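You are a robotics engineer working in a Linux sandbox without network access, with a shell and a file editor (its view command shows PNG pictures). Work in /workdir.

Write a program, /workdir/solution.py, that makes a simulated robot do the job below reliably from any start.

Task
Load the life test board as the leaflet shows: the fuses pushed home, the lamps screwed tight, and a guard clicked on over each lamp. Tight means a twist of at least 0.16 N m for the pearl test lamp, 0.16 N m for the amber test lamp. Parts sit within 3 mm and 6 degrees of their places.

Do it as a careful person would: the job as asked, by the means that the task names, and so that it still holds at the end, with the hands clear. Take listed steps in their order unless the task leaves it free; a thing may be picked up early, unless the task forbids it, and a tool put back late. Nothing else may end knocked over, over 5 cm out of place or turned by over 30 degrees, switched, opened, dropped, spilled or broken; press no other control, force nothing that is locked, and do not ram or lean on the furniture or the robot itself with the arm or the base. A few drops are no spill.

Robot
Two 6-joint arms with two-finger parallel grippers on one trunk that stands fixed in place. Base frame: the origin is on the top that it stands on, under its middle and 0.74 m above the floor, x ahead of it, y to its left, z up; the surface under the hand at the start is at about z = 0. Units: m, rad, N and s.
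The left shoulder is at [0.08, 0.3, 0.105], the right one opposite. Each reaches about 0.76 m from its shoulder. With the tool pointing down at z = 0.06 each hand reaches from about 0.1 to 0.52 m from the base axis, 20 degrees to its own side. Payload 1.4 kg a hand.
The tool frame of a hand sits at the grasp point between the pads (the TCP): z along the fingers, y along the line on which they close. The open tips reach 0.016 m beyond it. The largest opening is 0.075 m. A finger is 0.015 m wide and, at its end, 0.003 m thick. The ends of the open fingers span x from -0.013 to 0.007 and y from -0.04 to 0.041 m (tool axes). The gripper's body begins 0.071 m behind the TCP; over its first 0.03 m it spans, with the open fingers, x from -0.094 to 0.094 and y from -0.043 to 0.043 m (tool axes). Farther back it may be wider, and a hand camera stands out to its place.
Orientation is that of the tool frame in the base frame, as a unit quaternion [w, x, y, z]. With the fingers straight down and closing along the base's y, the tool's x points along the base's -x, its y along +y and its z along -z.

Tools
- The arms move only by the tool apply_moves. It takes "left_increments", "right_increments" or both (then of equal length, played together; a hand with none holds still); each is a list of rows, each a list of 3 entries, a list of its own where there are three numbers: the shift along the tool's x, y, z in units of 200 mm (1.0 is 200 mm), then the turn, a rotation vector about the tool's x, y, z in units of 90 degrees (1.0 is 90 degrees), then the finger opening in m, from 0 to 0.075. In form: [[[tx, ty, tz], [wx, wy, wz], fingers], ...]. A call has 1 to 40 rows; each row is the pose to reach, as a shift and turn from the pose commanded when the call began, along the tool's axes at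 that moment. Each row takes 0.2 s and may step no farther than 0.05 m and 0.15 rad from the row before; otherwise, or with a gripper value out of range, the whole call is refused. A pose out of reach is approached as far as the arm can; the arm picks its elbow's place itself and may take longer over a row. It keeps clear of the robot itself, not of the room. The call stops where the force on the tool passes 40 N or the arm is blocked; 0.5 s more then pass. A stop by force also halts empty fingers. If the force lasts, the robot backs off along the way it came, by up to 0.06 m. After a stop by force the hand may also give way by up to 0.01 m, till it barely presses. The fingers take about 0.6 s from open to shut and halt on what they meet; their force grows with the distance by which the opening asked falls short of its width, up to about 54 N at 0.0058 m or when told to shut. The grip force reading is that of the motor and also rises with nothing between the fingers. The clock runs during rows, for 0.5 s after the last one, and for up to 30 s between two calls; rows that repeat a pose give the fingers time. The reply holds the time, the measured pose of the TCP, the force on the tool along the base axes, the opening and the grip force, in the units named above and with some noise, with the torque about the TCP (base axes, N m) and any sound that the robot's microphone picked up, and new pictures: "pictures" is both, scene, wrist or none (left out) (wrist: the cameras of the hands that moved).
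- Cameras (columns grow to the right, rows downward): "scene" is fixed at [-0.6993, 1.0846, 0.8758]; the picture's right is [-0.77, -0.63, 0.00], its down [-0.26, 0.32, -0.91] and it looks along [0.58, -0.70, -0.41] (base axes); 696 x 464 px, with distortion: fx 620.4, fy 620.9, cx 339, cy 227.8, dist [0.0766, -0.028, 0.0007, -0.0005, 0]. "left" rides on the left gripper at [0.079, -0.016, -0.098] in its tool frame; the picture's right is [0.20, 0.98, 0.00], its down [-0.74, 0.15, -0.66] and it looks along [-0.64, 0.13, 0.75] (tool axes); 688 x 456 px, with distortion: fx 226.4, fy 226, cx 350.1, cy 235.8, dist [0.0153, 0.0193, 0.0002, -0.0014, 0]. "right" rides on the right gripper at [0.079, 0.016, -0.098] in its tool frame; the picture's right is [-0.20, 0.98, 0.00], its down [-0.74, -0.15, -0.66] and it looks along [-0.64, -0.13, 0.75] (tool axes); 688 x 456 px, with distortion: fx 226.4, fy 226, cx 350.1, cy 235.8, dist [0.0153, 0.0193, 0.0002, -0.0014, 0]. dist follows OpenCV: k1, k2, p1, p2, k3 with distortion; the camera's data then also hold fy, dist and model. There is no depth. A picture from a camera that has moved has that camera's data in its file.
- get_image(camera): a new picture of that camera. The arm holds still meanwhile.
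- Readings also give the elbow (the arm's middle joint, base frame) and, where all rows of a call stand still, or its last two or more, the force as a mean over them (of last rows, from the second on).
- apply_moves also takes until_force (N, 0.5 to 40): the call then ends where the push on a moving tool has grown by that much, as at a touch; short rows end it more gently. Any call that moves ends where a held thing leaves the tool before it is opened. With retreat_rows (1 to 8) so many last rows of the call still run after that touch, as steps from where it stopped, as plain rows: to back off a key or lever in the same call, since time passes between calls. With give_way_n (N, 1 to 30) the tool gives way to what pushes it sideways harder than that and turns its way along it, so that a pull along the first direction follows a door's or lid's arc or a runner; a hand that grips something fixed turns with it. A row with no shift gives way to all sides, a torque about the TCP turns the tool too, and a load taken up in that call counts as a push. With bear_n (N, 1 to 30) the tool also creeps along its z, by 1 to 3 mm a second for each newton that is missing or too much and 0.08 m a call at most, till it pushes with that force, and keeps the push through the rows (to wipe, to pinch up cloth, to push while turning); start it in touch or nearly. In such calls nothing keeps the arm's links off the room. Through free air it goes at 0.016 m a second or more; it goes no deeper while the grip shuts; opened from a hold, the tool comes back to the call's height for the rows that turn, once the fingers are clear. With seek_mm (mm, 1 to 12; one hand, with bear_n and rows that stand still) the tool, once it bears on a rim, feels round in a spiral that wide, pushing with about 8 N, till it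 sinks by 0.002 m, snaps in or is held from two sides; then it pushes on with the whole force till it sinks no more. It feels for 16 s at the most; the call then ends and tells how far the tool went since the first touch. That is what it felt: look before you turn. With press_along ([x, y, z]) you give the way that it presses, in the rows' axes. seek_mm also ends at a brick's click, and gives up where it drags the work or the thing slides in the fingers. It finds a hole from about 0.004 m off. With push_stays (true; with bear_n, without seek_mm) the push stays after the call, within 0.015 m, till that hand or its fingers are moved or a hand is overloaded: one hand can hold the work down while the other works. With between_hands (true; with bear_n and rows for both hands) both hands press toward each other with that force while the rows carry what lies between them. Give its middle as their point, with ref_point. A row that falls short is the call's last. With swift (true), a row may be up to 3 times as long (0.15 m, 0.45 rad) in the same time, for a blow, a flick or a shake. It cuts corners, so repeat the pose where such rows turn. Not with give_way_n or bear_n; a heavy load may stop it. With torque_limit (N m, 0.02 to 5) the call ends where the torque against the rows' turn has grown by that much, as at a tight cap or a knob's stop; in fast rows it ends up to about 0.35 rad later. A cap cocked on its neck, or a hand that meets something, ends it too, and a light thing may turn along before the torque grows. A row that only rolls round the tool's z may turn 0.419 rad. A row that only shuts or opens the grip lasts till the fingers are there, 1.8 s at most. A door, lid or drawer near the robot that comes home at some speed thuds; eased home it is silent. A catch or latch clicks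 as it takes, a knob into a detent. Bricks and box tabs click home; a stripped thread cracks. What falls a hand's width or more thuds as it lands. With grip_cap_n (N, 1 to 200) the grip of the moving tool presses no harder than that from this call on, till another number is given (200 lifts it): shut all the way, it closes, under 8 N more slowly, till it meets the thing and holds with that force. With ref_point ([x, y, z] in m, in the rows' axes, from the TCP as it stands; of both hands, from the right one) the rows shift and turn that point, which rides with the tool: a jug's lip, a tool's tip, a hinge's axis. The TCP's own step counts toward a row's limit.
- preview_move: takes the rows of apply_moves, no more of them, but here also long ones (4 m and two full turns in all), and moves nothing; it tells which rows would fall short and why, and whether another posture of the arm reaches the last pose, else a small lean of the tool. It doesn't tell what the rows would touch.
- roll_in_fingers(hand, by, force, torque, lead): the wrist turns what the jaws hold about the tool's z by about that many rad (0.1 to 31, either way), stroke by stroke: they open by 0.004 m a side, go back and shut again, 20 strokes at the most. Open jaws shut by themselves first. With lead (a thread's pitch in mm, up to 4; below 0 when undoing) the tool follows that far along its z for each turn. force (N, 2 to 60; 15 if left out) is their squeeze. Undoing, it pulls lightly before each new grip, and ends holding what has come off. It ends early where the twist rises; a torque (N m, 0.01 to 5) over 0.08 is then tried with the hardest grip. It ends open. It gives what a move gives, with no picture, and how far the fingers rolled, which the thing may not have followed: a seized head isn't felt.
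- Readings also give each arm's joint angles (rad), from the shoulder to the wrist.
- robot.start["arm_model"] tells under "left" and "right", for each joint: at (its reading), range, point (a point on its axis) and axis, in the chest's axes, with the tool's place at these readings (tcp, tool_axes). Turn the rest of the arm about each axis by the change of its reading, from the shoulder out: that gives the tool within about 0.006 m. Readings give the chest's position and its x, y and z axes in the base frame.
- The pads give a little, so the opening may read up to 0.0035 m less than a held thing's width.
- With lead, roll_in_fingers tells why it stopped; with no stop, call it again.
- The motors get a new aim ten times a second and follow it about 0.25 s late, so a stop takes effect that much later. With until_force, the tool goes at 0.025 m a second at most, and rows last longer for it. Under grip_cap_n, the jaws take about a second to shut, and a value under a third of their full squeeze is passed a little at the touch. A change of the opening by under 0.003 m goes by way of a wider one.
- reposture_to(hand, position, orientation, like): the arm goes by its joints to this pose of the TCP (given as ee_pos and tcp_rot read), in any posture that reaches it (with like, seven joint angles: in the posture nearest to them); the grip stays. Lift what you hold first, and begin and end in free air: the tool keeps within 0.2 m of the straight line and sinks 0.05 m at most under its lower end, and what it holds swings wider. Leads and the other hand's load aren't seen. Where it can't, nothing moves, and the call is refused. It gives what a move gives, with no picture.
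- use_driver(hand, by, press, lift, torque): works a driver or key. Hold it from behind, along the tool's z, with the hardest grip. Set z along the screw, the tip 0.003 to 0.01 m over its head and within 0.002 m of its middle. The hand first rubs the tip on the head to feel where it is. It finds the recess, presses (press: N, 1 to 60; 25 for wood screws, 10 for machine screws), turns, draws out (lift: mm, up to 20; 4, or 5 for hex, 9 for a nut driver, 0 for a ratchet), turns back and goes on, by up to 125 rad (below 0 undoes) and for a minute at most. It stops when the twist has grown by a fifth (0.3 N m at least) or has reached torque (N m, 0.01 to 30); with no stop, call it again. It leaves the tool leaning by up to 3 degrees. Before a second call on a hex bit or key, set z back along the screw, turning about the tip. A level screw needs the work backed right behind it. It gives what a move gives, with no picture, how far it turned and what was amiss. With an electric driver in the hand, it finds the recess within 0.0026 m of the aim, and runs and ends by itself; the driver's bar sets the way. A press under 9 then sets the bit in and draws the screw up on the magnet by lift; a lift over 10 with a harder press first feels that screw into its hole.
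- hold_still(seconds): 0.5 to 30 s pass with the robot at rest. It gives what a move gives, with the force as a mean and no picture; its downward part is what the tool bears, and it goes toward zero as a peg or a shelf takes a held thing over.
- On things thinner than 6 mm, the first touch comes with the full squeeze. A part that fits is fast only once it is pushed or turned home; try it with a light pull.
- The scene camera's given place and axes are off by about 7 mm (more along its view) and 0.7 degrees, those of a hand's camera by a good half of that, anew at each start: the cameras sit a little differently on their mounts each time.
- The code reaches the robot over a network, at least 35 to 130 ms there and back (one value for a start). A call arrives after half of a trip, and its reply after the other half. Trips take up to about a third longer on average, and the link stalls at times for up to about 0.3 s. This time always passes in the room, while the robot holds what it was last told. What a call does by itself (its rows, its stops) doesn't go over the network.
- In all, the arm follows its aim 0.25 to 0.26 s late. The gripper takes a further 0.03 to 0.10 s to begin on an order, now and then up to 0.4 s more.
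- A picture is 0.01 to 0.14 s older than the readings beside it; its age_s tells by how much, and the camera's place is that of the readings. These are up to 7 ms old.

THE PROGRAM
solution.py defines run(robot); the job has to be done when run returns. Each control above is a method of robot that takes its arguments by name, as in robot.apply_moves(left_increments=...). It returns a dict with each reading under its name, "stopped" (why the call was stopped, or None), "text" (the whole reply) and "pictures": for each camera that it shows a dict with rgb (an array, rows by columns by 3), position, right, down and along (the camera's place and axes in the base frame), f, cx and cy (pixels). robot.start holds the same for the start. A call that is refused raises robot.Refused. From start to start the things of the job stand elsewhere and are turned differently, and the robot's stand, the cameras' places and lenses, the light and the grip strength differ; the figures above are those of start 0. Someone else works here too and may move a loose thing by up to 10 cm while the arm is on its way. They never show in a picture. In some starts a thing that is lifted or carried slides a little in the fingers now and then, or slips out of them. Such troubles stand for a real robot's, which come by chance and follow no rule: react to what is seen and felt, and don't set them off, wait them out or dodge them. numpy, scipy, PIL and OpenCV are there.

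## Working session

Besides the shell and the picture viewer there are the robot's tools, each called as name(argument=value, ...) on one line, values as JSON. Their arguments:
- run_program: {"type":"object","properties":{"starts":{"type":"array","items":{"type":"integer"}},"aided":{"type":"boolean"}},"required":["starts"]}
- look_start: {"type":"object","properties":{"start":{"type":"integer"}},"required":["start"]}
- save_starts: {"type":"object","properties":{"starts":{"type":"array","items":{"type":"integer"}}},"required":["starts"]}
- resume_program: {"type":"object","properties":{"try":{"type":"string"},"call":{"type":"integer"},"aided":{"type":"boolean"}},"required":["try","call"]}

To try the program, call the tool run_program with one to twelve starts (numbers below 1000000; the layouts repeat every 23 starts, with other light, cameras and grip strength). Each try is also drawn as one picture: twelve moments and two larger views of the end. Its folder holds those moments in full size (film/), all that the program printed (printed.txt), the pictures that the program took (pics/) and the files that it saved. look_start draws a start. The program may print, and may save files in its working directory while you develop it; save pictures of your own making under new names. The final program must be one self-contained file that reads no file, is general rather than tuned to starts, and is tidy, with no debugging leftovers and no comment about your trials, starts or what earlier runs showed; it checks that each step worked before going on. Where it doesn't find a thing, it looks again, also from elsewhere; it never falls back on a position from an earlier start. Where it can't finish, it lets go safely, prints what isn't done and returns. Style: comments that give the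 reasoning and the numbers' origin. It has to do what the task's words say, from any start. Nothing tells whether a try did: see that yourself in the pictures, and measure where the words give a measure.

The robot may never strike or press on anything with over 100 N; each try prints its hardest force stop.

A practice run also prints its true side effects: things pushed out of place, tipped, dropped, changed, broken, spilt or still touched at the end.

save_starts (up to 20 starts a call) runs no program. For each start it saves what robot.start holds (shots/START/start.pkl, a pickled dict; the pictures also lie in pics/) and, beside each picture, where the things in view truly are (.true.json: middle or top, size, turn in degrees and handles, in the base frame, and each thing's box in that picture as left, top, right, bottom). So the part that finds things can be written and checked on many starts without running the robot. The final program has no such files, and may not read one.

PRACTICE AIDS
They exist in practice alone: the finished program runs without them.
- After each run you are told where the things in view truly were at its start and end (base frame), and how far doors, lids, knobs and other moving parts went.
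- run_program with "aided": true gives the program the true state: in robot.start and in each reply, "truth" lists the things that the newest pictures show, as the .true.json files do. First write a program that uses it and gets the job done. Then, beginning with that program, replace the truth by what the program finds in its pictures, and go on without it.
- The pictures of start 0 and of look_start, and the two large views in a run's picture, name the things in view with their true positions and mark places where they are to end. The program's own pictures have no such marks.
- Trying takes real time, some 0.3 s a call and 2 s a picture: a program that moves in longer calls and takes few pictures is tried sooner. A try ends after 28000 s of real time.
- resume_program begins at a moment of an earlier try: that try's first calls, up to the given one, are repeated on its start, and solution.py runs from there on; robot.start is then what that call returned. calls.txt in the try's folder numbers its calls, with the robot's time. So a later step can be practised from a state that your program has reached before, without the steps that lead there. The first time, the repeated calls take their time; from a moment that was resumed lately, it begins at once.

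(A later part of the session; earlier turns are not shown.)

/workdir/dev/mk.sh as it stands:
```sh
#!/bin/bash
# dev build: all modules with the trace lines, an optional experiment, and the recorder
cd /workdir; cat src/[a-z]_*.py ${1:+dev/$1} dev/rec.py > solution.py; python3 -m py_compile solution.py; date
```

```bash
cd /workdir && cat src/f_plan.py src/g_bench.py
```

```text
# ---------------------------------------------------------------- keeping clear

# The gripper as balls (x, y, z, radius in mm, tool frame), a finger's y counted from its pad.
# Body and camera are drawn some 5 mm too large, for what is known less well away from the fingers.
FINGER_BALLS = np.array([[4, 2, 14, 2], [-3, 2, 14, 2], [-10, 2, 7, 2], [4, 3, 0, 3], [-6, 3, 0, 3], [-16, 2, 0, 2],
                         [3, 4, -14, 4], [-12, 4, -14, 4], [-27, 3, -14, 3], [0, 7, -30, 8], [-20, 7, -30, 8],
                         [-38, 5, -30, 7], [-5, 13, -52, 15], [-30, 12, -52, 15], [-52, 10, -54, 13],
                         [-10, 12, -80, 18], [-44, 12, -80, 18], [-72, 10, -80, 16]]) / 1000
BODY_BALLS = np.array([[x, y, -90, 25] for x in (-8, -44, -76) for y in (-24, 24)]
                      + [[-44, 0, -130, 40], [-44, 0, -175, 42], [85, 0, -108, 32], [40, 0, -125, 22]]) / 1000
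FAR_ENOUGH = 0.025     # more clearance than this is not looked for
LEAST_MARGIN = 0.025   # rad that a joint keeps from its end, to be led past its friction


def gripper_balls(opening):
    finger = FINGER_BALLS + [0, opening / 2, 0, 0]
    return np.vstack([finger, finger * [1, -1, 1, 1], BODY_BALLS])


def rod(a, b, radius):
    z = unit(b - a)
    x = unit(np.cross([0.01, 1, 0.02], z))
    return solid(pose(np.c_[x, np.cross(z, x), z], a), 0, norm(b - a), radius=radius)


class Space:
    """What one arm has to keep clear of, and ways through it."""

    def __init__(self, arm, solids):
        self.arm, self.solids = arm, solids

    def distance(self, points, radii):
        """From balls to the nearest solid, up to FAR_ENOUGH."""
        distance = np.full(len(points), FAR_ENOUGH)
        low, reach = points[:, 2] - radii, radii + FAR_ENOUGH
        for T, half, radius in self.solids:
            size = np.abs(T[:3, :3]) @ half + radius
            near = np.flatnonzero(low < T[2, 3] + size[2] + FAR_ENOUGH)
            near = near[np.abs(points[near, 1] - T[1, 3]) < size[1] + reach[near]]
            beyond = np.maximum(np.abs((points[near] - T[:3, 3]) @ T[:3, :3]) - half, 0)
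            distance[near] = np.minimum(distance[near], norm(beyond) - radius - radii[near])
        return distance

    def clearance(self, q, balls):
        """The least distance from balls that ride with the tool to the solids, bench and upper arm."""
        points, radii = apply(self.arm.calibration.tool(q), balls[:, :3]), balls[:, 3]
        flat = self.distance(points.reshape(-1, 3), np.broadcast_to(radii, points.shape[:-1]).ravel())
        corners = apply(self.arm.calibration.base(), self.arm.chain.corners(q))
        shoulder, upper = corners[..., :1, :], corners[..., 1:2, :] - corners[..., :1, :]
        along = np.clip(((points - shoulder) * upper).sum(-1) / (upper ** 2).sum(-1), 0, 1)
        own = norm(points - shoulder - along[..., None] * upper) - 0.035
        return np.minimum(flat.reshape(points.shape[:-1]), np.minimum(points[..., 2], own) - radii).min(-1)

    def cost(self, q, balls):
        """How awkward each of a stack of short paths is; infinite where it cannot be run."""
        margin = self.arm.chain.margin(q).min(-1)
        cost = np.full(margin.shape, np.inf)
        able = margin > LEAST_MARGIN
        if able.any():
            clearance = self.clearance(q[able], balls).min(-1)
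            tight = (np.maximum(0.012 - clearance, 0) / 0.005) ** 2 + np.maximum(0.1 - margin[able], 0) / 0.1
            cost[able] = np.where(clearance > 0.002, tight, np.inf)
        return cost

    def way_out(self, tools, length=0.055):
        """Joint angles that draw the open hand back from grasps, along its fingers."""
        return self.arm.joints_leaning(tools[..., None, :, :] @ shift(0, 0, -np.linspace(0, length, 5)))

    def access(self, tools, opening, rise):
        """The cost of each grasp: the open hand comes or goes, and the shut one rises or sinks."""
        lift = self.arm.joints(shift(0, 0, np.linspace(0, rise + 0.003, 3)) @ tools[..., None, :, :])
        cost = self.cost(lift, gripper_balls(opening - 0.012))
        for posture, extra in self.arm.shunned:
            cost[norm((lift[..., 0, :] - posture) * [0.5, 1, 1, 1, 0.5, 0.3]) < 0.15] += extra
        able = np.isfinite(cost)
        if able.any():
            cost[able] += self.cost(self.way_out(tools[able]), gripper_balls(opening))
        # A near hand is stiffer and surer, and so is a wrist near the middle of its range.
        far = norm((tools[..., :3, 3] - self.arm.foot)[..., :2])
        # The robot may balk where the gripper's body comes within 0.16 m of the shoulder.
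        folded = np.maximum(0.16 - norm(apply(tools, [0.02, 0, -0.1]) - self.arm.foot - 0.1 * UP), 0)
        stretched = np.maximum(0.8 - lift[..., -1, 2], 0)     # the straighter the elbow, the worse it steers
        return (cost + (far / 0.35) ** 2 + 0.3 * lift[..., 0, 5] ** 2 + lift[..., 0, 4] ** 2
                + folded / 0.02 + (stretched / 0.25) ** 2)

    def admits(self, tool, rise):
        """Ask the robot about a grasp; one that it will not take is barred from now on."""
        postures = np.vstack([self.arm.joints(shift(0, 0, np.array([0, rise])) @ tool), self.way_out(tool)[2::2]])
        admitted = self.arm.admits(postures)
        if not admitted:
            note("   BARRED", postures[0])  #D
            self.arm.shunned.append((postures[0], np.inf))
        return admitted

    def waypoints(self, q, anchor):
        """Postures above and beside one, each with the lowest point of the load at some height."""
        tool = self.arm.calibration.tool(q)
        low = apply(tool, anchor)
        radial = (low - self.arm.foot) * [1, 1, 0]
        out, aside = unit(radial), np.cross(UP, unit(radial))
        sideways = [0 * out, 0.04 * out, -0.04 * out, 0.05 * aside, -0.05 * aside, 0.3 * out - radial]
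        heights = [z for z in (low[2] + 0.025, low[2] + 0.06, 0.12, 0.145, 0.175) if low[2] < z < 0.2] or [low[2]]
        tools = np.array([shift(x, y, z - low[2]) @ tool for x, y, _ in sideways for z in heights])
        q = self.arm.joints_leaning(tools, anchor, 45 * DEG)
        return q[self.arm.chain.margin(q) > LEAST_MARGIN]

    def route(self, start, goal, balls):
        """Postures that lead from start to goal in straight joint moves, or None.

        A leg costs its length, and more the closer it passes things. Only the legs of the route
        that looks cheapest are examined, till that route is known throughout.
        """
        ahead = balls[(balls[:, 2] + balls[:, 3]).argmax(), :3] * [1, 0, 1]
        nodes = np.vstack([start, goal, self.waypoints(start, ahead), self.waypoints(goal, ahead)])
        lengths = norm((nodes[:, None] - nodes) * [0.35, 0.3, 0.3, 0.2, 0.2, 0.1])    # about m
        costs, known = 10 * lengths + 0.7, np.zeros(lengths.shape, bool)
        least = min(0.005, self.clearance(nodes[:2], balls).min() - 0.001)
        legs = [(0, 1)]
        while legs:
            runs = [np.linspace(nodes[i], nodes[j], int(lengths[i, j] / 0.012) + 2) for i, j in legs]
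            q, cuts = np.vstack(runs), np.cumsum([len(run) for run in runs])[:-1]
            gaps = np.where(self.arm.chain.margin(q) > -0.05, self.clearance(q, balls), -1)
            for (i, j), gap in zip(legs, np.split(gaps, cuts)):
                closeness = (((FAR_ENOUGH - gap) / 0.012) ** 2).mean() * lengths[i, j] / 0.012
                costs[i, j] = costs[j, i] = costs[i, j] + closeness if gap.min() > least else np.inf
                known[i, j] = known[j, i] = True
            total, before = dijkstra(costs, indices=0, return_predecessors=True)
            if np.isinf(total[1]):
                return None
            path = [1]
            while path[0] != 0:
                path.insert(0, before[path[0]])
            legs = [(i, j) for i, j in zip(path, path[1:]) if not known[i, j]]
            if legs and not known[0, 2]:
                legs = [(i, j) for i in (0, 1) for j in range(2, len(nodes))]
        return nodes[path[1:]]


# ---------------------------------------------------------------- what is known of the bench

# Looks round the bench: azimuth from the arm's foot, distance, and roll (degrees, towards the arm's
# own side). The first five cover all that is within reach, around the gripper's blind sector.
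FIRST_LOOKS = ((50, 0.17, -100), (30, 0.2, 25), (20, 0.17, 0), (-50, 0.17, 25), (-60, 0.26, 25))
MORE_LOOKS = ((60, 0.17, 50), (50, 0.17, -50), (0, 0.26, 0), (-60, 0.26, -75), (-60, 0.17, 100))
PARKING = (75, 0.27, 0)     # so far out that the upper arm leans away from the other hand


class Bench:
    """Finds board and parts, and keeps both arms calibrated against the board."""

    def __init__(self, robot):
        readings = dict(robot.start)
        self.arms = [Arm(robot, hand, readings) for hand in HANDS]
        self.board = None
        self.parts = []
        self.homes = {}       # the middle of each kind's parts as they were laid out
        self.racks = []       # solids of the fuse strip and the lamp block
        self.vacated = []     # (kind, pose) of the places in them from which parts were taken
        self.bare_mat = []    # places with room for a guard

    def seat(self, kind, station):
        return self.board @ shift(kind.SEAT[0], STATION_Y[station], kind.SEAT[1])

    def part_at(self, kind, station):
        return next((part for part in self.parts if isinstance(part, kind) and part.station == station), None)

    def is_done(self, kind, station):
        part = self.part_at(kind, station)
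        return part is not None and part.done

    def stations_with(self, kind):
        return {part.station for part in self.parts if isinstance(part, kind)} - {None}

    def loose(self, kind):
        """The parts that stand neither on the board nor are in a hand."""
        held = [arm.held for arm in self.arms]
        return [part for part in self.parts if isinstance(part, kind) and part.station is None
                and part not in held and not part.fallen]

    def missing(self):
        """Kind and colour of the parts whose whereabouts are not known."""
        known = [part.colour for part in self.parts]
        return [(kind, colour) for kind in KINDS for colour in sorted(set(kind.COLOURS))
                if known.count(colour) < kind.COLOURS.count(colour)]

    def other(self, arm):
        return self.arms[arm is self.arms[0]]

    def space(self, arm, without=None):
        """The room of one arm while the other is parked."""
        # The arms' own feet, and the camera pole with its foot between them.
        solids = [solid(shift(*each.foot), 0, 0.105, radius=0.045) for each in self.arms]
        pole = (self.arms[0].foot + self.arms[1].foot) / 2 - [arm.chain.foot[0], 0, 0]
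        solids += [solid(shift(*pole), 0, 0.03, radius=0.055), solid(shift(*pole), 0, 0.6, radius=0.035)]
        other = self.other(arm)
        corners = apply(other.calibration.base(), other.chain.corners(self.lookout(other, *PARKING)))
        solids += [rod(a, b, 0.07) for a, b in zip(corners, corners[1:])]
        if self.board is not None:
            solids.append(solid(self.board, 0, BOARD_TOP, *BOARD_HALF))
            for y in STATION_Y:
                solids.append(solid(self.board @ shift(BASE_X, y, 0), 0, BASE_TOP, BASE_HALF, BASE_HALF))
                solids.append(solid(self.board @ shift(HOLDER_X, y, 0), 0, HOLDER_TOP, 0.018, 0.018))
        for part in self.parts:
            if part is not without and part is not arm.held:
                solids += part.solids()
        return Space(arm, solids + self.racks)

    # -- calibration

    def learn_mount(self, arm, picture):
        """The fingers are in every picture; they tell where the camera sits on the hand."""
        calibration = arm.calibration

        def fit_with(place, spread):
            starts = np.zeros((1, 6)) if calibration.finger_views else 0.004 * np.vstack([np.eye(3, 6), -np.eye(3, 6)])
            fit = max((Fit(picture, lambda eye: finger_edges(arm.hand, picture.opening), place, spread,
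                           (4, 3, 2) if calibration.finger_views else (12, 8, 5, 3, 2), start, 0 * picture.hidden)
                       for start in starts), key=lambda f: f.score)
            note("   fingers", arm.hand, fit.count, round(fit.share, 2), fit.x[:3] * 1e3)  #D
            return fit if fit.share > 0.6 else None

        if calibration.learn(lambda x: inv(calibration.mount(x)), fit_with):
            calibration.finger_views += 1

    def learn_pose(self, arm, picture, found=None):
        """Calibrate the arm against the board; found is a fit of it from a search of the picture."""
        calibration = arm.calibration
        arm.orient(picture)
        covered, hidden = [self.stations_with(kind) for kind in KINDS], picture.hidden.copy()
        for part in self.parts:
            if part is arm.held:
                part.cover(picture, hidden, arm.tool @ arm.hold)
            elif part.station is not None:
                part.cover(picture, hidden, part.pose)

        def fit_with(place, spread):
            sure = calibration.board_views >= 6
            start = difference(found.pose, place(np.zeros(6))) if found else None
            fit = Fit(picture, lambda eye: board_edges(eye, *covered), place, spread,
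                      (5, 4, 3, 2) if sure or found else (10, 8, 5, 3, 2), start, hidden)
            self.last = fit.count, round(fit.share, 2)  #D
            return fit if fit.count >= 30 and fit.share > (0.5 if sure else 0.6) else None

        before = calibration.tool(picture.q, picture.heading)  #D
        if calibration.learn(lambda x: inv(calibration.tool(picture.q, picture.heading, x) @ calibration.mount(x))
                             @ self.board, fit_with):
            calibration.board_views += 1
        arm.orient(picture)
        d = difference(calibration.tool(picture.q, picture.heading), before)  #D
        note("   board", arm.hand, self.last, d[:3] * 1e3, d[3:] / DEG)  #D

    def look(self, arm):
        picture = arm.picture()
        self.learn_pose(arm, picture)
        keep("look", dict(hand=arm.hand, pose=picture.pose, tool=arm.tool, opening=arm.opening, board=self.board, held=arm.held and (arm.held.name, arm.held.colour, arm.hold), parts=[(p.name, p.colour, p.pose, p.station) for p in self.parts]))  #D
        return picture

    def calibrate(self, arm, pictures):
        """Begin with the picture that shows most of the board; that one also fixes the frame."""
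        for picture in pictures[:max(0, 4 - arm.calibration.finger_views)]:
            self.learn_mount(arm, picture)
        first = None
        if not arm.calibration.board_views:
            fits = []
            for picture in pictures:
                arm.orient(picture)
                fit = find_board(picture)
                if fit and fit.share > 0.7 and fit.count > 100:
                    fits.append((fit, picture))
            if not fits:
                return
            fit, first = max(fits, key=lambda pair: pair[0].score)
            if self.board is None:
                # Level the board about the camera, whose place is better known than its lean.
                seen = first.pose @ fit.pose
                level = turn("z", yaw_of(seen))
                x, y, _ = first.pose[:3, 3] - apply(level, inv(fit.pose)[:3, 3])
                self.board = shift(x, y, 0) @ level
            self.learn_pose(arm, first, fit)
        for picture in sorted(pictures, key=lambda p: norm(p.pose[:3, 3] - self.board[:3, 3])):
            if picture is not first:
                self.learn_pose(arm, picture)

    # -- the loose parts

    def is_on_board(self, point):
        return (np.abs(apply(inv(self.board), point)[:2]) < BOARD_HALF).all()

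    def take_stock(self, pictures, kind):
        """Bring the loose parts of a kind up to date: someone may have moved them."""
        seen = [part for picture in pictures for part in find_parts(picture, kind)
                if not self.is_on_board(part.grip_point)]
        if seen and kind not in self.homes:
            places, evidence = np.array([part.grip_point for part in seen]), np.array([part.evidence for part in seen])
            together = max((evidence * (norm(places - place) < kind.RANGE) for place in places), key=sum)
            self.homes[kind] = together @ places / together.sum()
        known, confirmed = self.loose(kind), []
        for sight in sorted(seen, key=lambda part: -part.quality):
            if norm(sight.grip_point - self.homes[kind]) > kind.RANGE:
                continue
            part = next((part for part in known + confirmed if part.colour == sight.colour
                         and norm(part.grip_point - sight.grip_point) < 0.025), sight)
            if part not in confirmed:
                confirmed.append(part)
                if sight.quality > 0.3 * part.quality:
                    part.pose, part.quality = sight.pose, sight.quality
            if part is not sight:
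                part.evidence += sight.evidence
        unseen = [part for part in known if part not in confirmed
                  and not any(part.is_gone(picture) for picture in pictures)]
        self.parts = [part for part in self.parts if part not in known]
        # There are no more parts than the board takes; the best attested ones count.
        for part in sorted(confirmed + unseen, key=lambda part: -min(part.evidence, 1 if part in confirmed else 0.4)):
            if sum(other.colour == part.colour for other in self.parts) < kind.COLOURS.count(part.colour):
                self.parts.append(part)
                if part not in known:
                    self.racks += part.rack()
        for part in self.parts:  #D
            if isinstance(part, kind) and part in confirmed and part not in known: note("   NEW", part, part.pose[:2, 3] * 1e3, round(part.evidence, 2))  #D
        for part in known:  #D
            if part not in self.parts: note("   GONE", part, part.pose[:2, 3] * 1e3, round(part.evidence, 2), part in unseen)  #D

    def locate(self, part, picture, height_spread=0.0015):
        """Measure a part from close by; tells whether it is there."""
        lean = 0.04 if part.fallen else 0.01
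        fit = part.fit(picture, part.pose, [0.005, 0.005, height_spread, lean, lean, 0.1], (10, 6, 4, 3, 2),
                       picture.hidden_between)
        note("   locate", part, fit.count, round(fit.share, 2), fit.x[:3] * 1e3, fit.x[3:] / DEG, truth(self, part, picture.pose @ fit.pose))  #D
        shown = fit.count >= part.FEWEST_POINTS and fit.share > part.LEAST_SHARE
        if shown:
            part.pose = picture.pose @ fit.pose if part.fallen else part.upright(picture.pose @ fit.pose)
        return shown

    def measure_hold(self, arm, picture):
        """Measure how the part lies in the hand; tells whether it is there.

        Between the pads it can only slide along them or swing about the line on which they close.
        """
        part, camera = arm.held, inv(arm.calibration.mount())
        centre = apply(arm.taken, part.GRIP_Z * UP)

        def fit_with(spread, reaches, start=None):
            return Fit(picture, lambda eye: part.edges(eye, True), lambda x: camera @ about(centre, twist(x)) @ arm.taken,
                       spread, reaches, start, picture.hidden_between)

        fit = fit_with([0.001, 0.0005, 0.001, 0.02, 0.03, 0.015], (5, 3, 2))
        if fit.share < 0.8:
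            slid = max((fit_with([0.006, 0.0007, 0.006, 0.04, 0.25, 0.03], (10, 7, 4, 3, 2), [x, 0, z, 0, swing, 0])
                        for x, z in ((0, 0), (0, 0.007), (0.006, 0.003), (-0.006, 0.003))
                        for swing in (0, 0.2, -0.2)), key=lambda f: f.score)
            note("   slid?", fit.count, round(fit.share, 2), round(fit.score, 1), "|", slid.count, round(slid.share, 2), round(slid.score, 1))  #D
            if slid.score > fit.score + 0.15 * slid.count and slid.share > 0.55:
                fit, arm.taken = slid, inv(camera) @ slid.pose
        note("   hold", part, fit.count, round(fit.share, 2), fit.x[:3] * 1e3, fit.x[3:] / DEG, truth(self, part, picture.pose @ fit.pose))  #D
        shown = fit.count >= 10 and fit.share > part.LEAST_SHARE
        if shown:
            arm.hold = inv(camera) @ fit.pose
        return shown

    def map_mat(self, pictures, cell=0.005):
        """The mat is bare where some picture shows it, for 0.05 m all round."""
        bare = 0
        for picture in pictures:
            places, rgb, seen = top_view(picture, 0, cell)
            bare = bare | (seen & is_colour(rgb, "green") & (norm(places - picture.pose[:3, 3]) < 0.55))
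        bare = cv2.morphologyEx(bare.astype(np.uint8), cv2.MORPH_CLOSE, np.ones((3, 3), np.uint8))   # guards' rings
        room = cv2.distanceTransform(bare, cv2.DIST_L2, 5) * cell
        self.bare_mat = places[::6, ::6][room[::6, ::6] > 0.05]

    # -- getting about and looking round

    def travel(self, arm, goal, opening=None):
        """Go to a posture by a clear way, with the other arm parked."""
        self.park(self.other(arm))
        balls = gripper_balls(max(arm.opening, opening or 0))
        if arm.held:
            balls = np.vstack([balls, [np.r_[apply(arm.hold, z * UP), radius] for z, radius in arm.held.BALLS]])
        route = self.space(arm).route(arm.q, goal, balls)
        if route is None:
            raise Mishap(f"the {arm.hand} hand has no clear way")
        arm.follow(route, pace=0.03 if arm.held else 0.04, pause=1, fingers=opening)

    def lookout(self, arm, azimuth, distance, roll):
        """A posture 0.2 m up: clear above all parts, whatever the arm's error."""
        above = shift(*arm.chain.foot) @ turn("z", arm.side * azimuth * DEG) @ shift(distance, 0, 0.2)
        q = arm.chain.solve(above @ turn("y", -12 * DEG) @ DOWN)
        return q + [0, 0, 0, 0, 0, -arm.side * roll * DEG]

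    def rise(self, arm):
        """Straight up from wherever the hand is, to the height of the lookouts."""
        tool = arm.tool
        if tool[2, 3] < 0.18:
            heights = np.linspace(0, 0.2 - tool[2, 3], 4)[1:]
            arm.follow(arm.joints_leaning(shift(0, 0, heights) @ tool, most=45 * DEG))

    def park(self, arm):
        parking = self.lookout(arm, *PARKING)
        if np.abs(arm.q - parking).max() > 0.1:
            self.rise(arm)
            arm.follow([parking])

    def look_round(self, arm, looks):
        self.park(self.other(arm))
        self.rise(arm)
        pictures = []
        for look in looks:
            arm.follow([self.lookout(arm, *look)], fingers=WIDE_OPEN)
            pictures.append(arm.picture())
        self.calibrate(arm, pictures)
        for picture in pictures:
            arm.orient(picture)
        return pictures

    def survey(self):
        """Look round with both hands, and from other places too if something is missing."""
        pictures = []
        for looks in (FIRST_LOOKS, MORE_LOOKS):
            for arm in self.arms:
                pictures += self.look_round(arm, looks)
            if all(arm.calibration.board_views for arm in self.arms) or (looks is MORE_LOOKS and self.board is not None):
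                self.map_mat(pictures)
                for kind in KINDS:
                    self.take_stock(pictures, kind)
                if not self.missing():
                    return
```

```bash
cd /workdir && cat src/h_job.py src/i_run.py
```

```text
# ---------------------------------------------------------------- who takes what

RELAY_COST = 8.0     # of setting a part down on the way, in the units of Space.access

# Where a part is to go: its pose, the lift that frees it, the station if it is one, and whether it stays.
Spot = namedtuple("Spot", "pose rise station final", defaults=(None, False))
Leg = namedtuple("Leg", "cost arm part grasp spot")


def cheapest(legs):
    return min(legs, key=lambda leg: leg.cost, default=Leg(np.inf, None, None, None, None))


def dearer(leg, extra):
    return leg._replace(cost=leg.cost + extra)


def grasp_costs(bench, part, spot):
    """For each arm, what the part's grasps (tilts by yaws) cost with the part at the spot."""
    grasps = part.grasp(part.YAWS, part.tilts[:, None])
    openings = np.array([part.opening(grasp) for grasp in grasps[0]])
    costs = {arm: np.zeros(grasps.shape[:2]) + (part.tilts[:, None] / 0.6) ** 2 for arm in bench.arms}
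    for arm, opening in product(bench.arms, set(openings)):
        alike = openings == opening
        costs[arm][:, alike] += bench.space(arm, part).access(spot.pose @ grasps[:, alike], opening, spot.rise)
    return costs


def best_leg(part, take, put, spot=None):
    """The cheapest leg to a spot, given the grasp costs at both ends."""
    legs = []
    for arm in take:
        total = take[arm] + (put[arm].min(1, keepdims=True) if part.ROUND else put[arm])
        i, j = np.unravel_index(total.argmin(), total.shape)
        legs.append(Leg(total[i, j], arm, part, part.grasp(part.YAWS[j], part.tilts[i]), spot))
    return cheapest(legs)


def seat_spot(bench, kind, station, final=True):
    return Spot(bench.seat(kind, station), kind.SEAT_RISE, station, final)


def mat_places(bench, room, rank, count):
    """Places on the bare mat with that much room round them and between them, the lowest in rank first."""
    space, places = bench.space(bench.arms[0]), []
    for place in sorted(bench.bare_mat, key=rank):
        if (len(places) < count and all(norm(place - other) > room for other in places)
                and space.distance(place[None] + 0.01 * UP, np.array([room]))[0] >= FAR_ENOUGH):
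            places.append(place)
    return places


def resting_spots(bench, kind, station):
    """Where a part can wait: a guard on the mat, a fuse or lamp only in a free place of board or rack."""
    if kind is Guard:
        middle = (bench.arms[0].foot + bench.arms[1].foot) / 2 + [0.15, 0, 0]
        places = mat_places(bench, 0.035, lambda place: norm((place - middle) * [1, 2, 0]), 10)
        for arm in bench.arms:
            places += mat_places(bench, 0.07, lambda place: norm(place - arm.foot - [0.25, 0, 0]), 3)
        return [Spot(shift(*place), kind.FREE_RISE) for place in places]
    seats = [seat_spot(bench, kind, other, False) for other in STATIONS if other != station]
    holes = [Spot(T, kind.FREE_RISE) for owner, T in bench.vacated if owner is kind]
    taken = [part.pose[:2, 3] for part in bench.parts if all(part is not arm.held for arm in bench.arms)]
    return [spot for spot in seats + holes if all(norm(spot.pose[:2, 3] - place) > 0.02 for place in taken)]


def lying_spots(bench, part):
    """Where a part can be laid down with room for a slanting hand: at an easy distance, any way round."""
    places = [place for arm in bench.arms
              for place in mat_places(bench, 0.08, lambda place: abs(norm(place - arm.foot) - 0.3)
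                                      + 0.2 * norm(place - part.grip_point), 2)]
    return [Spot(part.lying(place + part.LYING[0] * UP, heading * DEG), FALLEN_RISE)
            for place in places for heading in range(0, 360, 45)]


def plan_transfer(bench, kind, station, parts):
    """The next leg of the cheapest way to bring one of the parts to the station.

    It counts in what the other parts will cost, so that none is left for a station out of its reach.
    """
    sample, seat = kind(kind.COLOURS[station], None), seat_spot(bench, kind, station)
    takes = [grasp_costs(bench, part, part) for part in parts]
    puts = [grasp_costs(bench, part, seat) for part in parts]
    others = [grasp_costs(bench, sample, seat_spot(bench, kind, other)) for other in STATIONS
              if kind.COLOURS[other] == sample.colour and other != station and not bench.is_done(kind, other)]
    later = np.array([[min(best_leg(sample, take, put).cost, 2.5 * RELAY_COST) for put in others] for take in takes])
    extras = []
    for i, part in enumerate(parts):
        rest = np.delete(later, i, 0)
        extras.append(0.8 * rest[linear_sum_assignment(rest)].sum() - RELAY_COST * part.waiting)
    choices = list(zip(parts, takes, puts, extras))
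    best = cheapest(dearer(best_leg(part, take, put, seat), extra) for part, take, put, extra in choices)
    if best.cost - extras[parts.index(best.part)] > RELAY_COST + 6:
        for spot in resting_spots(bench, kind, station):
            between = grasp_costs(bench, sample, spot)
            for part, take, put, extra in choices:
                onward = RELAY_COST + best_leg(part, between, put).cost
                best = cheapest([best, dearer(best_leg(part, take, between, spot), onward + extra)])
    return best


def plan_rescue(bench, part, station):
    """The next leg for a fallen part: to stand it up, or first to lay it where a hand can do that.

    The hand cannot get level with the bench. So it takes the part at a slant of up to 45 degrees,
    and stands it up at the slant that is left.
    """
    kind = type(part)
    spots = resting_spots(bench, kind, station)
    if kind is not Guard and kind.COLOURS[station] == part.colour and not bench.part_at(kind, station):
        spots.append(seat_spot(bench, kind, station, False))
    if not part.ROUND:
        spots += [spot._replace(pose=spot.pose @ turn("z", np.pi)) for spot in spots]
    puts = [grasp_costs(bench, part, spot) for spot in spots]

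    def stand_up(take):
        return cheapest(best_leg(part, take, put, spot) for put, spot in zip(puts, spots))

    take = grasp_costs(bench, part, part)
    best = stand_up(take)
    if best.cost > 3 * RELAY_COST:
        for spot in lying_spots(bench, part):
            between = grasp_costs(bench, part, spot)
            best = cheapest([best, dearer(best_leg(part, take, between, spot), stand_up(between).cost)])
    return best


def plan_strokes(bench, lamp):
    """The arm that can turn a lamp farthest with upright fingers, and the yaws of that stroke."""
    yaws = np.arange(270, -271, -7.5) * DEG      # a right-hand thread goes in clockwise
    low = lamp.upright(shift(0, 0, -lamp.THREAD) @ bench.seat(Lamp, lamp.station))
    strokes = []
    for arm in bench.arms:
        able = bench.space(arm, lamp).access(low @ lamp.grasp(yaws, 0), lamp.opening(None), lamp.THREAD) < 8
        runs = np.split(np.arange(len(yaws)), np.flatnonzero(np.diff(able)) + 1)
        strokes += [(arm, yaws[run]) for run in runs if able[run[0]] and len(run) > 3]
    if not strokes:
        raise Mishap(f"no hand can turn the lamp at station {lamp.station + 1}")
    return max(strokes, key=lambda stroke: len(stroke[1]) - 30 * norm(low[:3, 3] - stroke[0].foot))


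# ---------------------------------------------------------------- the job

STEPS = 30           # that one part may take, mishaps included; two or three do as a rule
HEADROOM = 0.012     # a part arrives this much higher than it needs, in case it slid in the fingers
TOUCH = 4            # N, to be sure that a part rests on its seat before it is let go
CATCH = 0.008        # a part that stays this high has not found its hole; the shallowest is 12 mm deep
TIGHT = 0.16         # N m, as the task asks
FIRM = TIGHT + 0.25  # the reading that proves it: the wrist's own friction adds up to 0.15 N m
# A held part's place is least sure along the camera's line of sight, so further tries go that way.
SEARCH = (0, 0, 0.002, -0.002, 0.004, -0.004)


class Job:
    def __init__(self, robot):
        self.bench = Bench(robot)
        self.spot = None          # where the part in the hand is to go
        self.misses = 0           # how often it has failed to get there
        self.attempt = None       # the arm and posture last aimed at, to be shunned after a mishap
        self.troubled = False     # a step broke off, so that a hand may be anywhere
        self.searching = False    # a part has gone astray

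    # -- single steps

    def lose(self, part, how):
        if part in self.bench.parts:
            self.bench.parts.remove(part)
        self.searching = bool(self.bench.missing())
        raise Mishap(f"the {part} {how}")

    def approach(self, arm, part, grasp):
        """Bring the open fingers round a part, looking from just above it and again from there."""
        bench, planned = self.bench, part.grip_point
        self.attempt = arm, arm.joints(part.pose @ grasp)
        bench.travel(arm, bench.space(arm).way_out(part.pose @ grasp)[-1], part.opening(grasp))
        picture = bench.look(arm)
        for kind in KINDS:
            if bench.loose(kind) and not part.fallen:
                bench.take_stock([picture], kind)
        if part not in bench.parts or not bench.locate(part, picture):
            self.lose(part, "is not where it was")
        if norm(part.grip_point - planned) > 0.015:
            raise Mishap(f"the {part} has moved")
        arm.follow(bench.space(arm).way_out(part.pose @ grasp)[::-1], pace=0.015)
        before = part.grip_point
        if not bench.locate(part, bench.look(arm)) or norm(part.grip_point - before) > 0.008:
            raise Mishap(f"the {part} is not between the fingers")
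        arm.settle(part.pose @ grasp, tolerance=0.0012, tries=4, height=0.8)

    def shut_on(self, arm, part, grasp):
        arm.grip(0, grip_cap_n=part.SQUEEZE)
        note("   gripped", arm.opening, arm.force, arm.torque * 100)  #D
        # At this squeeze the pads give by 1 to 2 mm.
        if not -0.0028 < arm.opening - part.width(grasp) < 0.002:
            raise Mishap(f"the fingers did not close on the {part}")

    def pick(self, arm, part, grasp):
        bench = self.bench
        self.approach(arm, part, grasp)
        self.shut_on(arm, part, grasp)
        if part.rack() and part in bench.loose(type(part)) and not part.waiting:
            bench.vacated.append((type(part), part.pose))
        x, _, z = apply(inv(arm.tool), part.grip_point) - apply(inv(grasp), part.GRIP_Z * UP)
        arm.held, part.station = part, None
        arm.hold = arm.taken = shift(x, 0, z) @ inv(grasp)
        self.lift(arm, part.rise)
        note("   lifted", x * 1e3, z * 1e3, arm.opening, arm.force)  #D

    def lift(self, arm, rise):
        heights = np.linspace(0, rise, int(rise / 0.007) + 2)[1:]
        arm.follow(arm.joints_leaning(shift(0, 0, heights) @ arm.tool, arm.hold[:3, 3]), pace=0.01)

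    def feel_hold(self, arm):
        """The fingers shut when a part slips out of them."""
        part = arm.held
        if arm.opening < part.width(inv(arm.hold)) / 3:
            note("DROP", part, arm.tool[:3, 3] * 1e3)  #D
            arm.held = None
            self.lose(part, "slipped out of the fingers")

    def check_hold(self, arm):
        """Make sure that the part is still in the hand, and measure how it lies there."""
        self.feel_hold(arm)
        if not self.bench.measure_hold(arm, self.bench.look(arm)):
            raise Mishap(f"the {arm.held} does not show in the hand")

    def turns_at(self, arm, spot):
        """The poses that the held part may take at a spot, and what each costs."""
        part, grasp = arm.held, inv(arm.hold)
        targets = spot.pose @ turn("z", part.YAWS if part.ROUND else np.zeros(1))
        return targets, self.bench.space(arm).access(targets @ grasp, part.opening(grasp), spot.rise)

    def best_turn(self, arm, spot):
        while True:
            targets, costs = self.turns_at(arm, spot)
            if np.isinf(costs.min()):
                raise Mishap(f"the {arm.held} lies too awkwardly in the hand")
            if self.bench.space(arm).admits(targets[costs.argmin()] @ inv(arm.hold), spot.rise):
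                return targets[costs.argmin()]

    def insert(self, arm, spot, target):
        """Line the held part up over its target, lower it and push it home; tells whether it went in."""
        part, above = arm.held, shift(0, 0, spot.rise) @ target

        def height():
            return (arm.tool @ arm.hold)[2, 3] - target[2, 3]

        arm.move(above @ inv(arm.hold), pace=0.006)
        self.check_hold(arm)
        arm.settle(above @ inv(arm.hold), arm.hold[:3, 3])
        clicks = arm.clicks
        arm.move(target @ inv(arm.hold), pace=0.004 if spot.rise < 0.05 else 0.008, free=False)
        miss = difference(arm.tool @ arm.hold, target)  #D
        note("   lowered", miss[:3] * 1e3, miss[3:] / DEG, arm.force)  #D
        if height() > CATCH:
            self.bench.look(arm)  #D
            return False
        if not (spot.final and part.SNAPS):
            arm.press(TOUCH, arm.hold[:3, 3])
            note("   touched", height() * 1e3, arm.force)  #D
            return abs(height()) < 0.005
        for force in (part.PUSH, 1.5 * part.PUSH):
            arm.press(force, arm.hold[:3, 3])
            note("   pressed", height() * 1e3, arm.force, arm.clicks - clicks)  #D
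            if arm.clicks > clicks:
                return True
        # With no click, a light pull tells: 10 mm of the soft arm's give are some 7 N.
        arm.move(shift(0, 0, 0.01) @ arm.tool, free=False)
        note("   pulled", height() * 1e3, arm.force)  #D
        return height() < 0.003

    def place(self, arm, spot):
        """Bring the held part to a spot, and let go once it is in."""
        part, target = arm.held, self.best_turn(arm, spot)
        self.attempt = arm, arm.joints(target @ inv(arm.hold))
        high = shift(0, 0, spot.rise + HEADROOM) @ target @ inv(arm.hold)
        self.bench.travel(arm, arm.joints_leaning(high, arm.hold[:3, 3]))
        self.check_hold(arm)
        sight = unit(((arm.tool @ arm.hold)[:3, 3] - (arm.tool @ MOUNT[arm.hand])[:3, 3]) * [1, 1, 0])
        if not any(self.insert(arm, spot, shift(*offset * sight) @ target) for offset in SEARCH):
            raise Mishap(f"the {part} did not go in")
        arm.grip(part.opening(inv(arm.hold)))
        arm.held = None
        part.pose, part.rise, part.station = spot.pose, spot.rise, spot.station
        part.waiting = not spot.final
        self.withdraw(arm)
        if not self.bench.locate(part, self.bench.look(arm), 0.004):
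            self.lose(part, "does not show where it was set")
        # Its seat centres a part; one picture measures it only to some 4 mm.
        part.done = spot.final and part.SNAPS and norm(part.pose[:3, 3] - spot.pose[:3, 3]) < 0.008

    def withdraw(self, arm):
        arm.follow(self.bench.space(arm).way_out(arm.tool)[1:], pace=0.015)

    def stroke(self, arm, lamp, yaws):
        """Turn the gripped lamp, following its thread down; tells whether it has become tight."""
        start = lamp.pose
        to_go = (start[2, 3] - self.bench.seat(Lamp, lamp.station)[2, 3] + lamp.THREAD) / lamp.LEAD
        # A stop takes effect 0.25 s late, so the wrist slows down where the seat may come.
        slow = np.clip(to_go - 2.5, 0, yaws[0] - yaws[-1])
        angles = np.r_[np.arange(0, slow, 0.13), np.arange(slow, yaws[0] - yaws[-1] + 0.01, 0.08)][1:]
        path = shift(0, 0, -lamp.LEAD * angles) @ start @ lamp.grasp(yaws[0] - angles, 0)
        reply = arm.follow(arm.joints(path), free=False, torque_limit=TIGHT)
        turned = (yaws[0] - yaw_of(inv(start) @ arm.tool) + 0.5) % (2 * np.pi) - 0.5
        lamp.pose = shift(0, 0, -lamp.LEAD * turned) @ start
        note("   stroke", round(turned, 2), round(to_go, 1), arm.torque, arm.force)  #D
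        if reply["stopped"]:
            # The wrist springs back after a stop, so the last twist is given step by step.
            for _ in range(8):
                arm.send([arm.aim + [0, 0, 0, 0, 0, 0.025]] * 2)
                note("   twist", round(yaw_of(arm.tool) / DEG, 1), round(arm.twist, 2))  #D
                if arm.twist > FIRM:
                    return to_go - turned < 8     # else it has jammed high up on its thread
        return False

    def tighten(self, lamp):
        """Screw a lamp in, stroke by stroke, till the wrist feels the twist."""
        arm, yaws = plan_strokes(self.bench, lamp)
        grasps = lamp.grasp(yaws, 0)
        self.approach(arm, lamp, grasps[0])
        for _ in range(8):
            self.shut_on(arm, lamp, grasps[0])
            lamp.done = self.stroke(arm, lamp, yaws)
            arm.grip(lamp.opening(None))
            if lamp.done:
                break
            back = arm.joints(lamp.pose @ grasps[::-1])
            arm.follow(back[back[:, 5] < max(arm.q[5], back[-1, 5] + 0.01)])
            arm.settle(lamp.pose @ grasps[0], tolerance=0.0015, tries=3)
        else:
            raise Mishap(f"the {lamp} does not get tight")
        self.withdraw(arm)
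        self.bench.locate(lamp, self.bench.look(arm), 0.004)

    def fetch(self, kind, station):
        """Take up the part that is to move next; a fallen one comes first, for it may be in the way."""
        bench, there = self.bench, self.bench.part_at(kind, station)
        fallen = [part for part in bench.parts if part.fallen and isinstance(part, kind)]
        parts = [part for part in bench.parts if part.colour == kind.COLOURS[station] and not part.done and not part.fallen]
        leg = cheapest(plan_rescue(bench, part, station) for part in fallen)
        if np.isinf(leg.cost) and parts:
            leg = plan_transfer(bench, kind, station, [there] if there else parts)
        if np.isinf(leg.cost):
            self.searching = True
            raise Mishap(f"no hand can bring a {kind(kind.COLOURS[station], None)} to station {station + 1}")
        note("PLAN", station + 1, leg.arm.hand, leg.part, leg.part.pose[:2, 3] * 1e3, "yaw %d tilt %d" % (round(yaw_of(leg.grasp) / DEG), round(np.arctan2(-leg.grasp[2, 0], -leg.grasp[2, 2]) / DEG)), "to", leg.spot.station, leg.spot.pose[:2, 3] * 1e3, "lying" * int(tilt_of(leg.spot.pose) > 0.1), "cost %.1f" % leg.cost)  #D
        bench.park(bench.other(leg.arm))
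        if bench.space(leg.arm).admits(leg.part.pose @ leg.grasp, leg.part.rise):
            self.spot, self.misses = leg.spot, 0
            self.pick(leg.arm, leg.part, leg.grasp)

    # -- after a mishap

    def divert(self, arm, station):
        """Choose the easiest spot for setting the held part down, so that it can be gripped anew."""
        for spots in (resting_spots(self.bench, type(arm.held), station), lying_spots(self.bench, arm.held)):
            costs = [self.turns_at(arm, spot)[1].min() for spot in spots]
            if min(costs, default=np.inf) < np.inf:
                self.spot = spots[np.argmin(costs)]
                note("DIVERT", self.spot.station, self.spot.pose[:3, 3] * 1e3)  #D
                return

    def tidy_up(self, station):
        """Get the hands into free air, and see to it that the next try is not the same as the last."""
        if self.attempt:
            self.attempt[0].shunned.append((self.attempt[1], 1.5))
            self.attempt = None
        for arm in self.bench.arms:
            if arm.held:
                arm.send([arm.aim] * 3)     # time for the fingers to shut if they have become empty
                self.feel_hold(arm)
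                for site in (arm.held, self.spot):
                    x, y, z = site.pose[:3, 3] - (arm.tool @ arm.hold)[:3, 3]
                    if np.hypot(x, y) < 0.03 and z + site.rise > 0.004:
                        self.lift(arm, z + site.rise)
                self.misses += 1
                if self.misses >= 3:
                    self.divert(arm, station)
            elif arm.tool[2, 3] < 0.16:
                if arm.fingers == 0:
                    arm.grip(min(arm.opening + 0.015, WIDE_OPEN))
                self.withdraw(arm)
        self.troubled = False

    # -- the whole of it

    def step(self, kind, station):
        """Do the next thing on the way to having a part of this kind fast at the station."""
        bench, there = self.bench, self.bench.part_at(kind, station)
        carrier = next((arm for arm in bench.arms if arm.held), None)
        try:
            if self.troubled:
                self.tidy_up(station)
            elif carrier:
                self.place(carrier, self.spot)
            elif self.searching:
                bench.survey()
                self.searching = False
            elif there and kind is Lamp:
                self.tighten(there)
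            else:
                self.fetch(kind, station)
        except Mishap as mishap:
            note("MISHAP", mishap)  #D
            print(f"Station {station + 1}: {mishap}.")
            self.troubled = True

    def load(self, kind):
        """Serve all stations, twice over if need be; tells whether all are done.

        Those farthest from the parts come first, while other seats are still free to pass a part on.
        """
        bench = self.bench
        home = bench.homes.get(kind, np.zeros(3))
        for station in 2 * sorted(STATIONS, key=lambda n: -norm(bench.seat(kind, n)[:3, 3] - home)):
            for _ in range(STEPS):
                there = bench.part_at(kind, station)
                if there and (there.done or there.colour != kind.COLOURS[station]):
                    break
                self.step(kind, station)
        return all(bench.is_done(kind, station) for station in STATIONS)

    def finish(self):
        """Set down what is still in a hand, take both hands away and tell what is not done."""
        bench = self.bench
        for arm in bench.arms:
            try:
                if arm.held:
                    self.let_go(arm)
                elif self.troubled:
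                    self.tidy_up(None)
                bench.park(arm)
            except Mishap as mishap:
                print(f"While finishing: {mishap}.")
        for kind, station in product(KINDS, STATIONS):
            if not bench.is_done(kind, station):
                print(f"Not done: the {kind.name} at station {station + 1}.")

    def let_go(self, arm):
        """Lower the held part onto the bare mat, however it lies in the hand, and open the fingers."""
        bench, part = self.bench, arm.held
        for place in mat_places(bench, 0.06, lambda place: abs(norm(place - arm.foot) - 0.27), 1):
            x, y, _ = place - arm.foot
            tool = shift(*place) @ turn("z", np.arctan2(y, x)) @ DOWN
            depth = max([0.018] + [apply(arm.hold, z * UP)[2] + radius for z, radius in part.BALLS])
            bench.travel(arm, arm.joints_leaning(shift(0, 0, depth + 0.02) @ tool))
            arm.move(shift(0, 0, min(depth, arm.hold[2, 3] + 0.003) if arm.hold[2, 2] < -0.95 else depth) @ tool, free=False)
        arm.grip(part.opening(inv(arm.hold)))
        arm.held = None

    def work(self):
        bench = self.bench
        try:
            for arm in bench.arms:
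                arm.relax()
            bench.survey()
        except Mishap as mishap:
            print(f"While looking round: {mishap}.")
        if bench.board is None:
            print("The board is nowhere to be seen.")
        elif all(self.load(kind) for kind in KINDS):      # in the leaflet's order, each kind in full
            print("The board is loaded.")
        self.finish()


def run(robot):
    Job(robot).work()
```

```bash
cd /workdir && cat dev/rec.py dev/ev.sh dev/dbg.py dev/x6.py dev/show.py tmp/ed.py; ls runs | tail -20; df -h /workdir | tail -1
```

```text
import pickle as _pk, time as _tm, traceback as _tb
_LOG=[]; _TXT=open('trace.txt','w'); _NOTES=[]
np.set_printoptions(precision=1,suppress=True,linewidth=220)
def note(*a):
    print('[%d %.0fs]'%(len(_LOG)-1,_T[0]),*a,file=_TXT,flush=True)
def keep(name,obj): _NOTES.append((len(_LOG)-1,name,obj))
_T=[0]
def truth(bench,part,T):
    tr=[t for t in _LOG[-1][2].get('truth') or [] if t['name'].endswith(part.name)]
    if not tr: return ''
    W=shift(.3,round(bench.board[1,3]*20)/20,0)@inv(bench.board)@T
    c=apply(W,[0,0,{'fuse':.018,'lamp':.044,'guard':.057}[part.name]])
    t=min(tr,key=lambda t:norm(c-t['centre']))
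    return 'TRUE %s err %s tilt %d/%.1f yaw %d/%.1f'%(t['centre'],((c-t['centre'])*1e3).round(1),t['tilt'],tilt_of(W)/DEG,t['yaw']+90,yaw_of(W)/DEG)
class _Rec:
    def __init__(s,r): s._r=r; s.start=r.start; s.Refused=r.Refused; _LOG.append(('start',{},_small(r.start)))
    def __getattr__(s,n):
        def f(**kw):
            r=getattr(s._r,n)(**kw); _LOG.append((n,kw,_small(r))); _T[0]=r.get('time_s',_T[0])
            ex={k:v for k,v in r.items() if not k.startswith(('left_','right_','chest','left joints allow','right joints allow')) and k not in('text','time_s','pictures','truth','taken') and v is not None}
            if ex: note('   <%s>'%n,ex)
            return r
        return f
def _small(r):
    r=dict(r)
    if r.get('pictures'): r['pictures']={c:{**p,'rgb':cv2.imencode('.png',np.asarray(p['rgb'],np.uint8))[1]} for c,p in r['pictures'].items()}
    return r
_run=run
def run(robot):
    try: _run(_Rec(robot))
    except Exception: note(_tb.format_exc()); print(_tb.format_exc()[-600:])
    finally: _pk.dump((_LOG,_NOTES),open('log2.pkl','wb'))
#!/bin/bash
# events of runs
for d in "$@"; do echo "== $d"; grep -h "MISHAP\|DROP\|BARRED\|GONE\|Traceback\|Error\|<.*>\|NOTE" $d/trace.txt | grep -v "{'heard': 'snap'}\|{'heard': 'click'}\|torque grew\|<preview_move>" | cut -c1-${W:-150} | awk '{k=$0; sub(/^\[[^]]*\]/,"",k); if(k==p){c++} else {if(c)print "   x"c+1; c=0; print}; p=k} END{if(c)print "   x"c+1}' | head -${N:-14}; done
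import glob,pickle,time,sys,json,os
for _f in sorted(glob.glob('/workdir/src/[a-y]_*.py')): exec(compile(open(_f).read(),_f,'exec'))
np.set_printoptions(precision=4,suppress=True,linewidth=220)
def save(f,im): cv2.imwrite('/workdir/tmp/'+f,np.ascontiguousarray(np.clip(im,0,255).astype(np.uint8)[...,::-1]))
def views(run,h):
    L=pickle.load(open('/workdir/runs/'+run+'/log.pkl','rb')); out=[]; last={}
    for n,(name,kw,r,cmd) in enumerate(L):
        last={**last,**r}
        if h in (r.get('pictures') or {}):
            c=Picture(r['pictures'][h]); c.r=last; c.n=n; c.q=np.array(last[h+'_joint angles'])[[0,1,3,4,5,6]]; c.cmd=cmd[h]; c.opening=last[h+'_grip_width']
            c.tool=pose(Rotation.from_quat(last[h+'_tcp_rot'],scalar_first=True).as_matrix(),last[h+'_ee_pos']); out.append(c)
    return out
def big(p,S=2): return cv2.resize(p.rgb,None,fx=S,fy=S,interpolation=cv2.INTER_CUBIC).clip(0,255).astype(np.uint8)
def dots(im,px,S=2,col=(255,0,255),r=16):
    for p in px:
        if np.abs(p).max()<3000: cv2.circle(im,tuple(np.round(((p+.5)*S-.5)*16).astype(int).tolist()),r,col,-1,cv2.LINE_AA,4)
    return im
def drawfit(p,f,S=2,im=None):
    if im is None: im=big(p,S)
    px=p.pixels(apply(f.pose,f.edges[:,:3]))
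    dots(im,px[f.matched],S,(255,0,255)); dots(im,px[f.visible&~f.matched],S,(255,255,0)); return im
def grid(ims,cols):
    h=max(i.shape[0] for i in ims);w=max(i.shape[1] for i in ims); M=np.zeros(((len(ims)+cols-1)//cols*h,cols*w,3),np.uint8)
    for k,i in enumerate(ims): M[k//cols*h:k//cols*h+i.shape[0],k%cols*w:k%cols*w+i.shape[1]]=i
    return M
def load(run):
    run=sorted(glob.glob('/workdir/runs/'+run))[-1]
    return pickle.load(open(run+'/log2.pkl','rb'))
def pic(L,n,cam=None):
    ps=L[n][2]['pictures']; p=ps[cam] if cam else list(ps.values())[0]
    return Picture({**p,'rgb':cv2.imdecode(p['rgb'],1)})
def note(*a): print(*a)
def keep(*a): pass
def truth(*a): return ''
def looks(N): return {n:o for n,name,o in N if name=='look'}
def restore(L,N,n):
    """picture n with pose and mask as the run had them"""
    o=looks(N)[n]; p=pic(L,n); p.pose=o['pose']; p.opening=o['opening']; mount=inv(o['tool'])@o['pose']
    class C: pass
    a=C(); a.side=1 if o['hand']=='left' else -1; a.calibration=C(); a.calibration.mount=lambda:mount; a.calibration.tool=lambda *k:o['tool']; p.q=p.heading=0; Arm.orient(a,p); return p,o
KIND={k.name:k for k in KINDS}
def T_of(r,h): return pose(Rotation.from_quat(r[h+'_tcp_rot'],scalar_first=True).as_matrix(),r[h+'_ee_pos'])
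def moves(L):
    ch={h:Chain(L[0][2],h) for h in HANDS}; aim={}; q={h:ch[h].solve(T_of(L[0][2],h)) for h in HANDS}; out=[]
    for n,(name,kw,r) in enumerate(L):
        if name=='reposture_to':
            h=kw['hand']; aim[h]=pose(Rotation.from_quat(kw['orientation'],scalar_first=True).as_matrix(),kw['position']); q[h]=ch[h].solve(T_of(r,h))
        elif name=='apply_moves':
            h='left' if 'left_increments' in kw else 'right'; rows=kw[h+'_increments']; a0=ch[h].solve(aim[h])
            aim[h]=aim[h]@pose(rot(np.array(rows[-1][1])*np.pi/2),np.array(rows[-1][0])*.2); q1=ch[h].solve(T_of(r,h))
            out.append(dict(n=n,h=h,rows=len(rows),a0=a0,a1=ch[h].solve(aim[h]),q0=q[h],q1=q1,F=np.array(r[h+'_ft_force']),stopped=r['stopped'],fingers=rows[-1][2],chain=ch[h])); q[h]=q1
    return out

def run(robot):
    job=Job(robot); b=job.bench; rng=np.random.default_rng(int(robot.start['pictures']['scene']['f']*100))
    for a in b.arms: a.relax()
    b.survey(); drops=[]
    for kind,st in ((Fuse,2),(Fuse,1),(Lamp,2),(Lamp,1),(Guard,2)):
        try:
            job.fetch(kind,st); arm=next(a for a in b.arms if a.held); part=arm.held
            target=job.best_turn(arm,job.spot); f=arm.follow
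            def cut(route,**kw):
                P=np.vstack([arm.q,route]); s=rng.uniform(.3,.97)*(len(P)-1); i=int(s)
                return f(list(P[1:i+1])+[P[i]+(s-i)*(P[i+1]-P[i])],**kw)
            arm.follow=cut
            b.travel(arm,arm.joints_leaning(shift(0,0,job.spot.rise+HEADROOM)@target@inv(arm.hold),arm.hold[:3,3])); arm.follow=f
            arm.grip(WIDE_OPEN); arm.held=None; b.parts.remove(part); note('DROP',part,arm.tool[:3,3]*1e3); drops.append((kind,part.colour)); b.rise(arm)
        except (Mishap,StopIteration) as e: note('MISHAP',e)
    known=[(p.name,p.colour,p.pose,p.station) for p in b.parts]; T={}
    W=b.board@inv(shift(.3,round(b.board[1,3]*20)/20,0))
    def rec(arm,p,n,tag):
        _NOTES.append((n,'look',dict(hand=arm.hand,pose=p.pose,tool=p.pose@inv(arm.calibration.mount()),opening=p.opening,board=b.board,held=None,parts=known,tag=tag)))
        for t in _LOG[n][2].get('truth') or []:
            c=apply(W,t['centre'])
            if t['name'][-4:] in('fuse','lamp','uard') and (t['tilt']>5 or all(norm((c-k[2][:3,3])[:2])>.012 for k in known)): T[t['name']]=(c,t)
    for arm in b.arms:
        ps=b.look_round(arm,FIRST_LOOKS); ns=[n for n,l in enumerate(_LOG) if l[0]=='get_image'][-len(ps):]
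        for p,n in zip(ps,ns): rec(arm,p,n,'far')
    for name,(c,t) in list(T.items()):
        note('TRUTH',t); arm=min(b.arms,key=lambda a:norm(a.foot-c)); b.park(b.other(arm)); x,y,_=c-arm.foot
        for roll in(-80,0,80):
            q=arm.joints_leaning(shift(c[0],c[1],.16)@turn('z',np.arctan2(y,x)+roll*DEG)@DOWN,most=45*DEG)
            if arm.chain.margin(q)>0:
                arm.follow([q]); p=arm.picture(); b.learn_pose(arm,p); rec(arm,p,len(_LOG)-1,name)
# show.py run n[,n...] [crop scale]: pictures of a run, whole or cropped round the fingertips
exec(open('/workdir/dev/dbg.py').read())
ims=[]; args=sys.argv[1:]; S=float(args.pop(0)); cols=int(args.pop(0))
for a in args:
    run,ns=a.split(':'); L,N=load(run)
    for n in ns.split(','):
        n=int(n)
        while not L[n][2].get('pictures'): n-=1
        p=pic(L,n); im=big(p,S)
        if S>1: cy,cx=int(215*S),int(345*S); im=np.ascontiguousarray(im[max(cy-190,0):cy+190,cx-220:cx+220])
        cv2.putText(im,'%s:%d'%(run[-2:],n),(3,14),0,.5,(255,255,0)); ims.append(im)
save('m.png',grid(ims,cols))
def sub(f,*pairs):
    p='/workdir/src/'+f; s=open(p).read()
    for a,b in zip(pairs[::2],pairs[1::2]):
        assert s.count(a)==1,(f,s.count(a),a)
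        s=s.replace(a,b)
    open(p,'w').write(s)
def between(f,a,b,new):
    """replace from the start of a up to (not including) b"""
    p='/workdir/src/'+f; s=open(p).read(); assert s.count(a)==1,(f,s.count(a),a)
    i=s.index(a); j=s.index(b,i+1) if b else len(s); open(p,'w').write(s[:i]+new+s[j:])
014_start8
014_start9
015_start5
015_start9
016_start0
016_start1
016_start10
016_start12
016_start13
016_start14
016_start16
016_start17
016_start19
016_start21
016_start4
016_start7
017_start24
017_start27
017_start28
017_start29
/dev/vda        252G  4.4G   77G   6% /
```

```bash
cd /workdir && dev/mk.sh
```

```text
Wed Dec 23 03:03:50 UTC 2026
```

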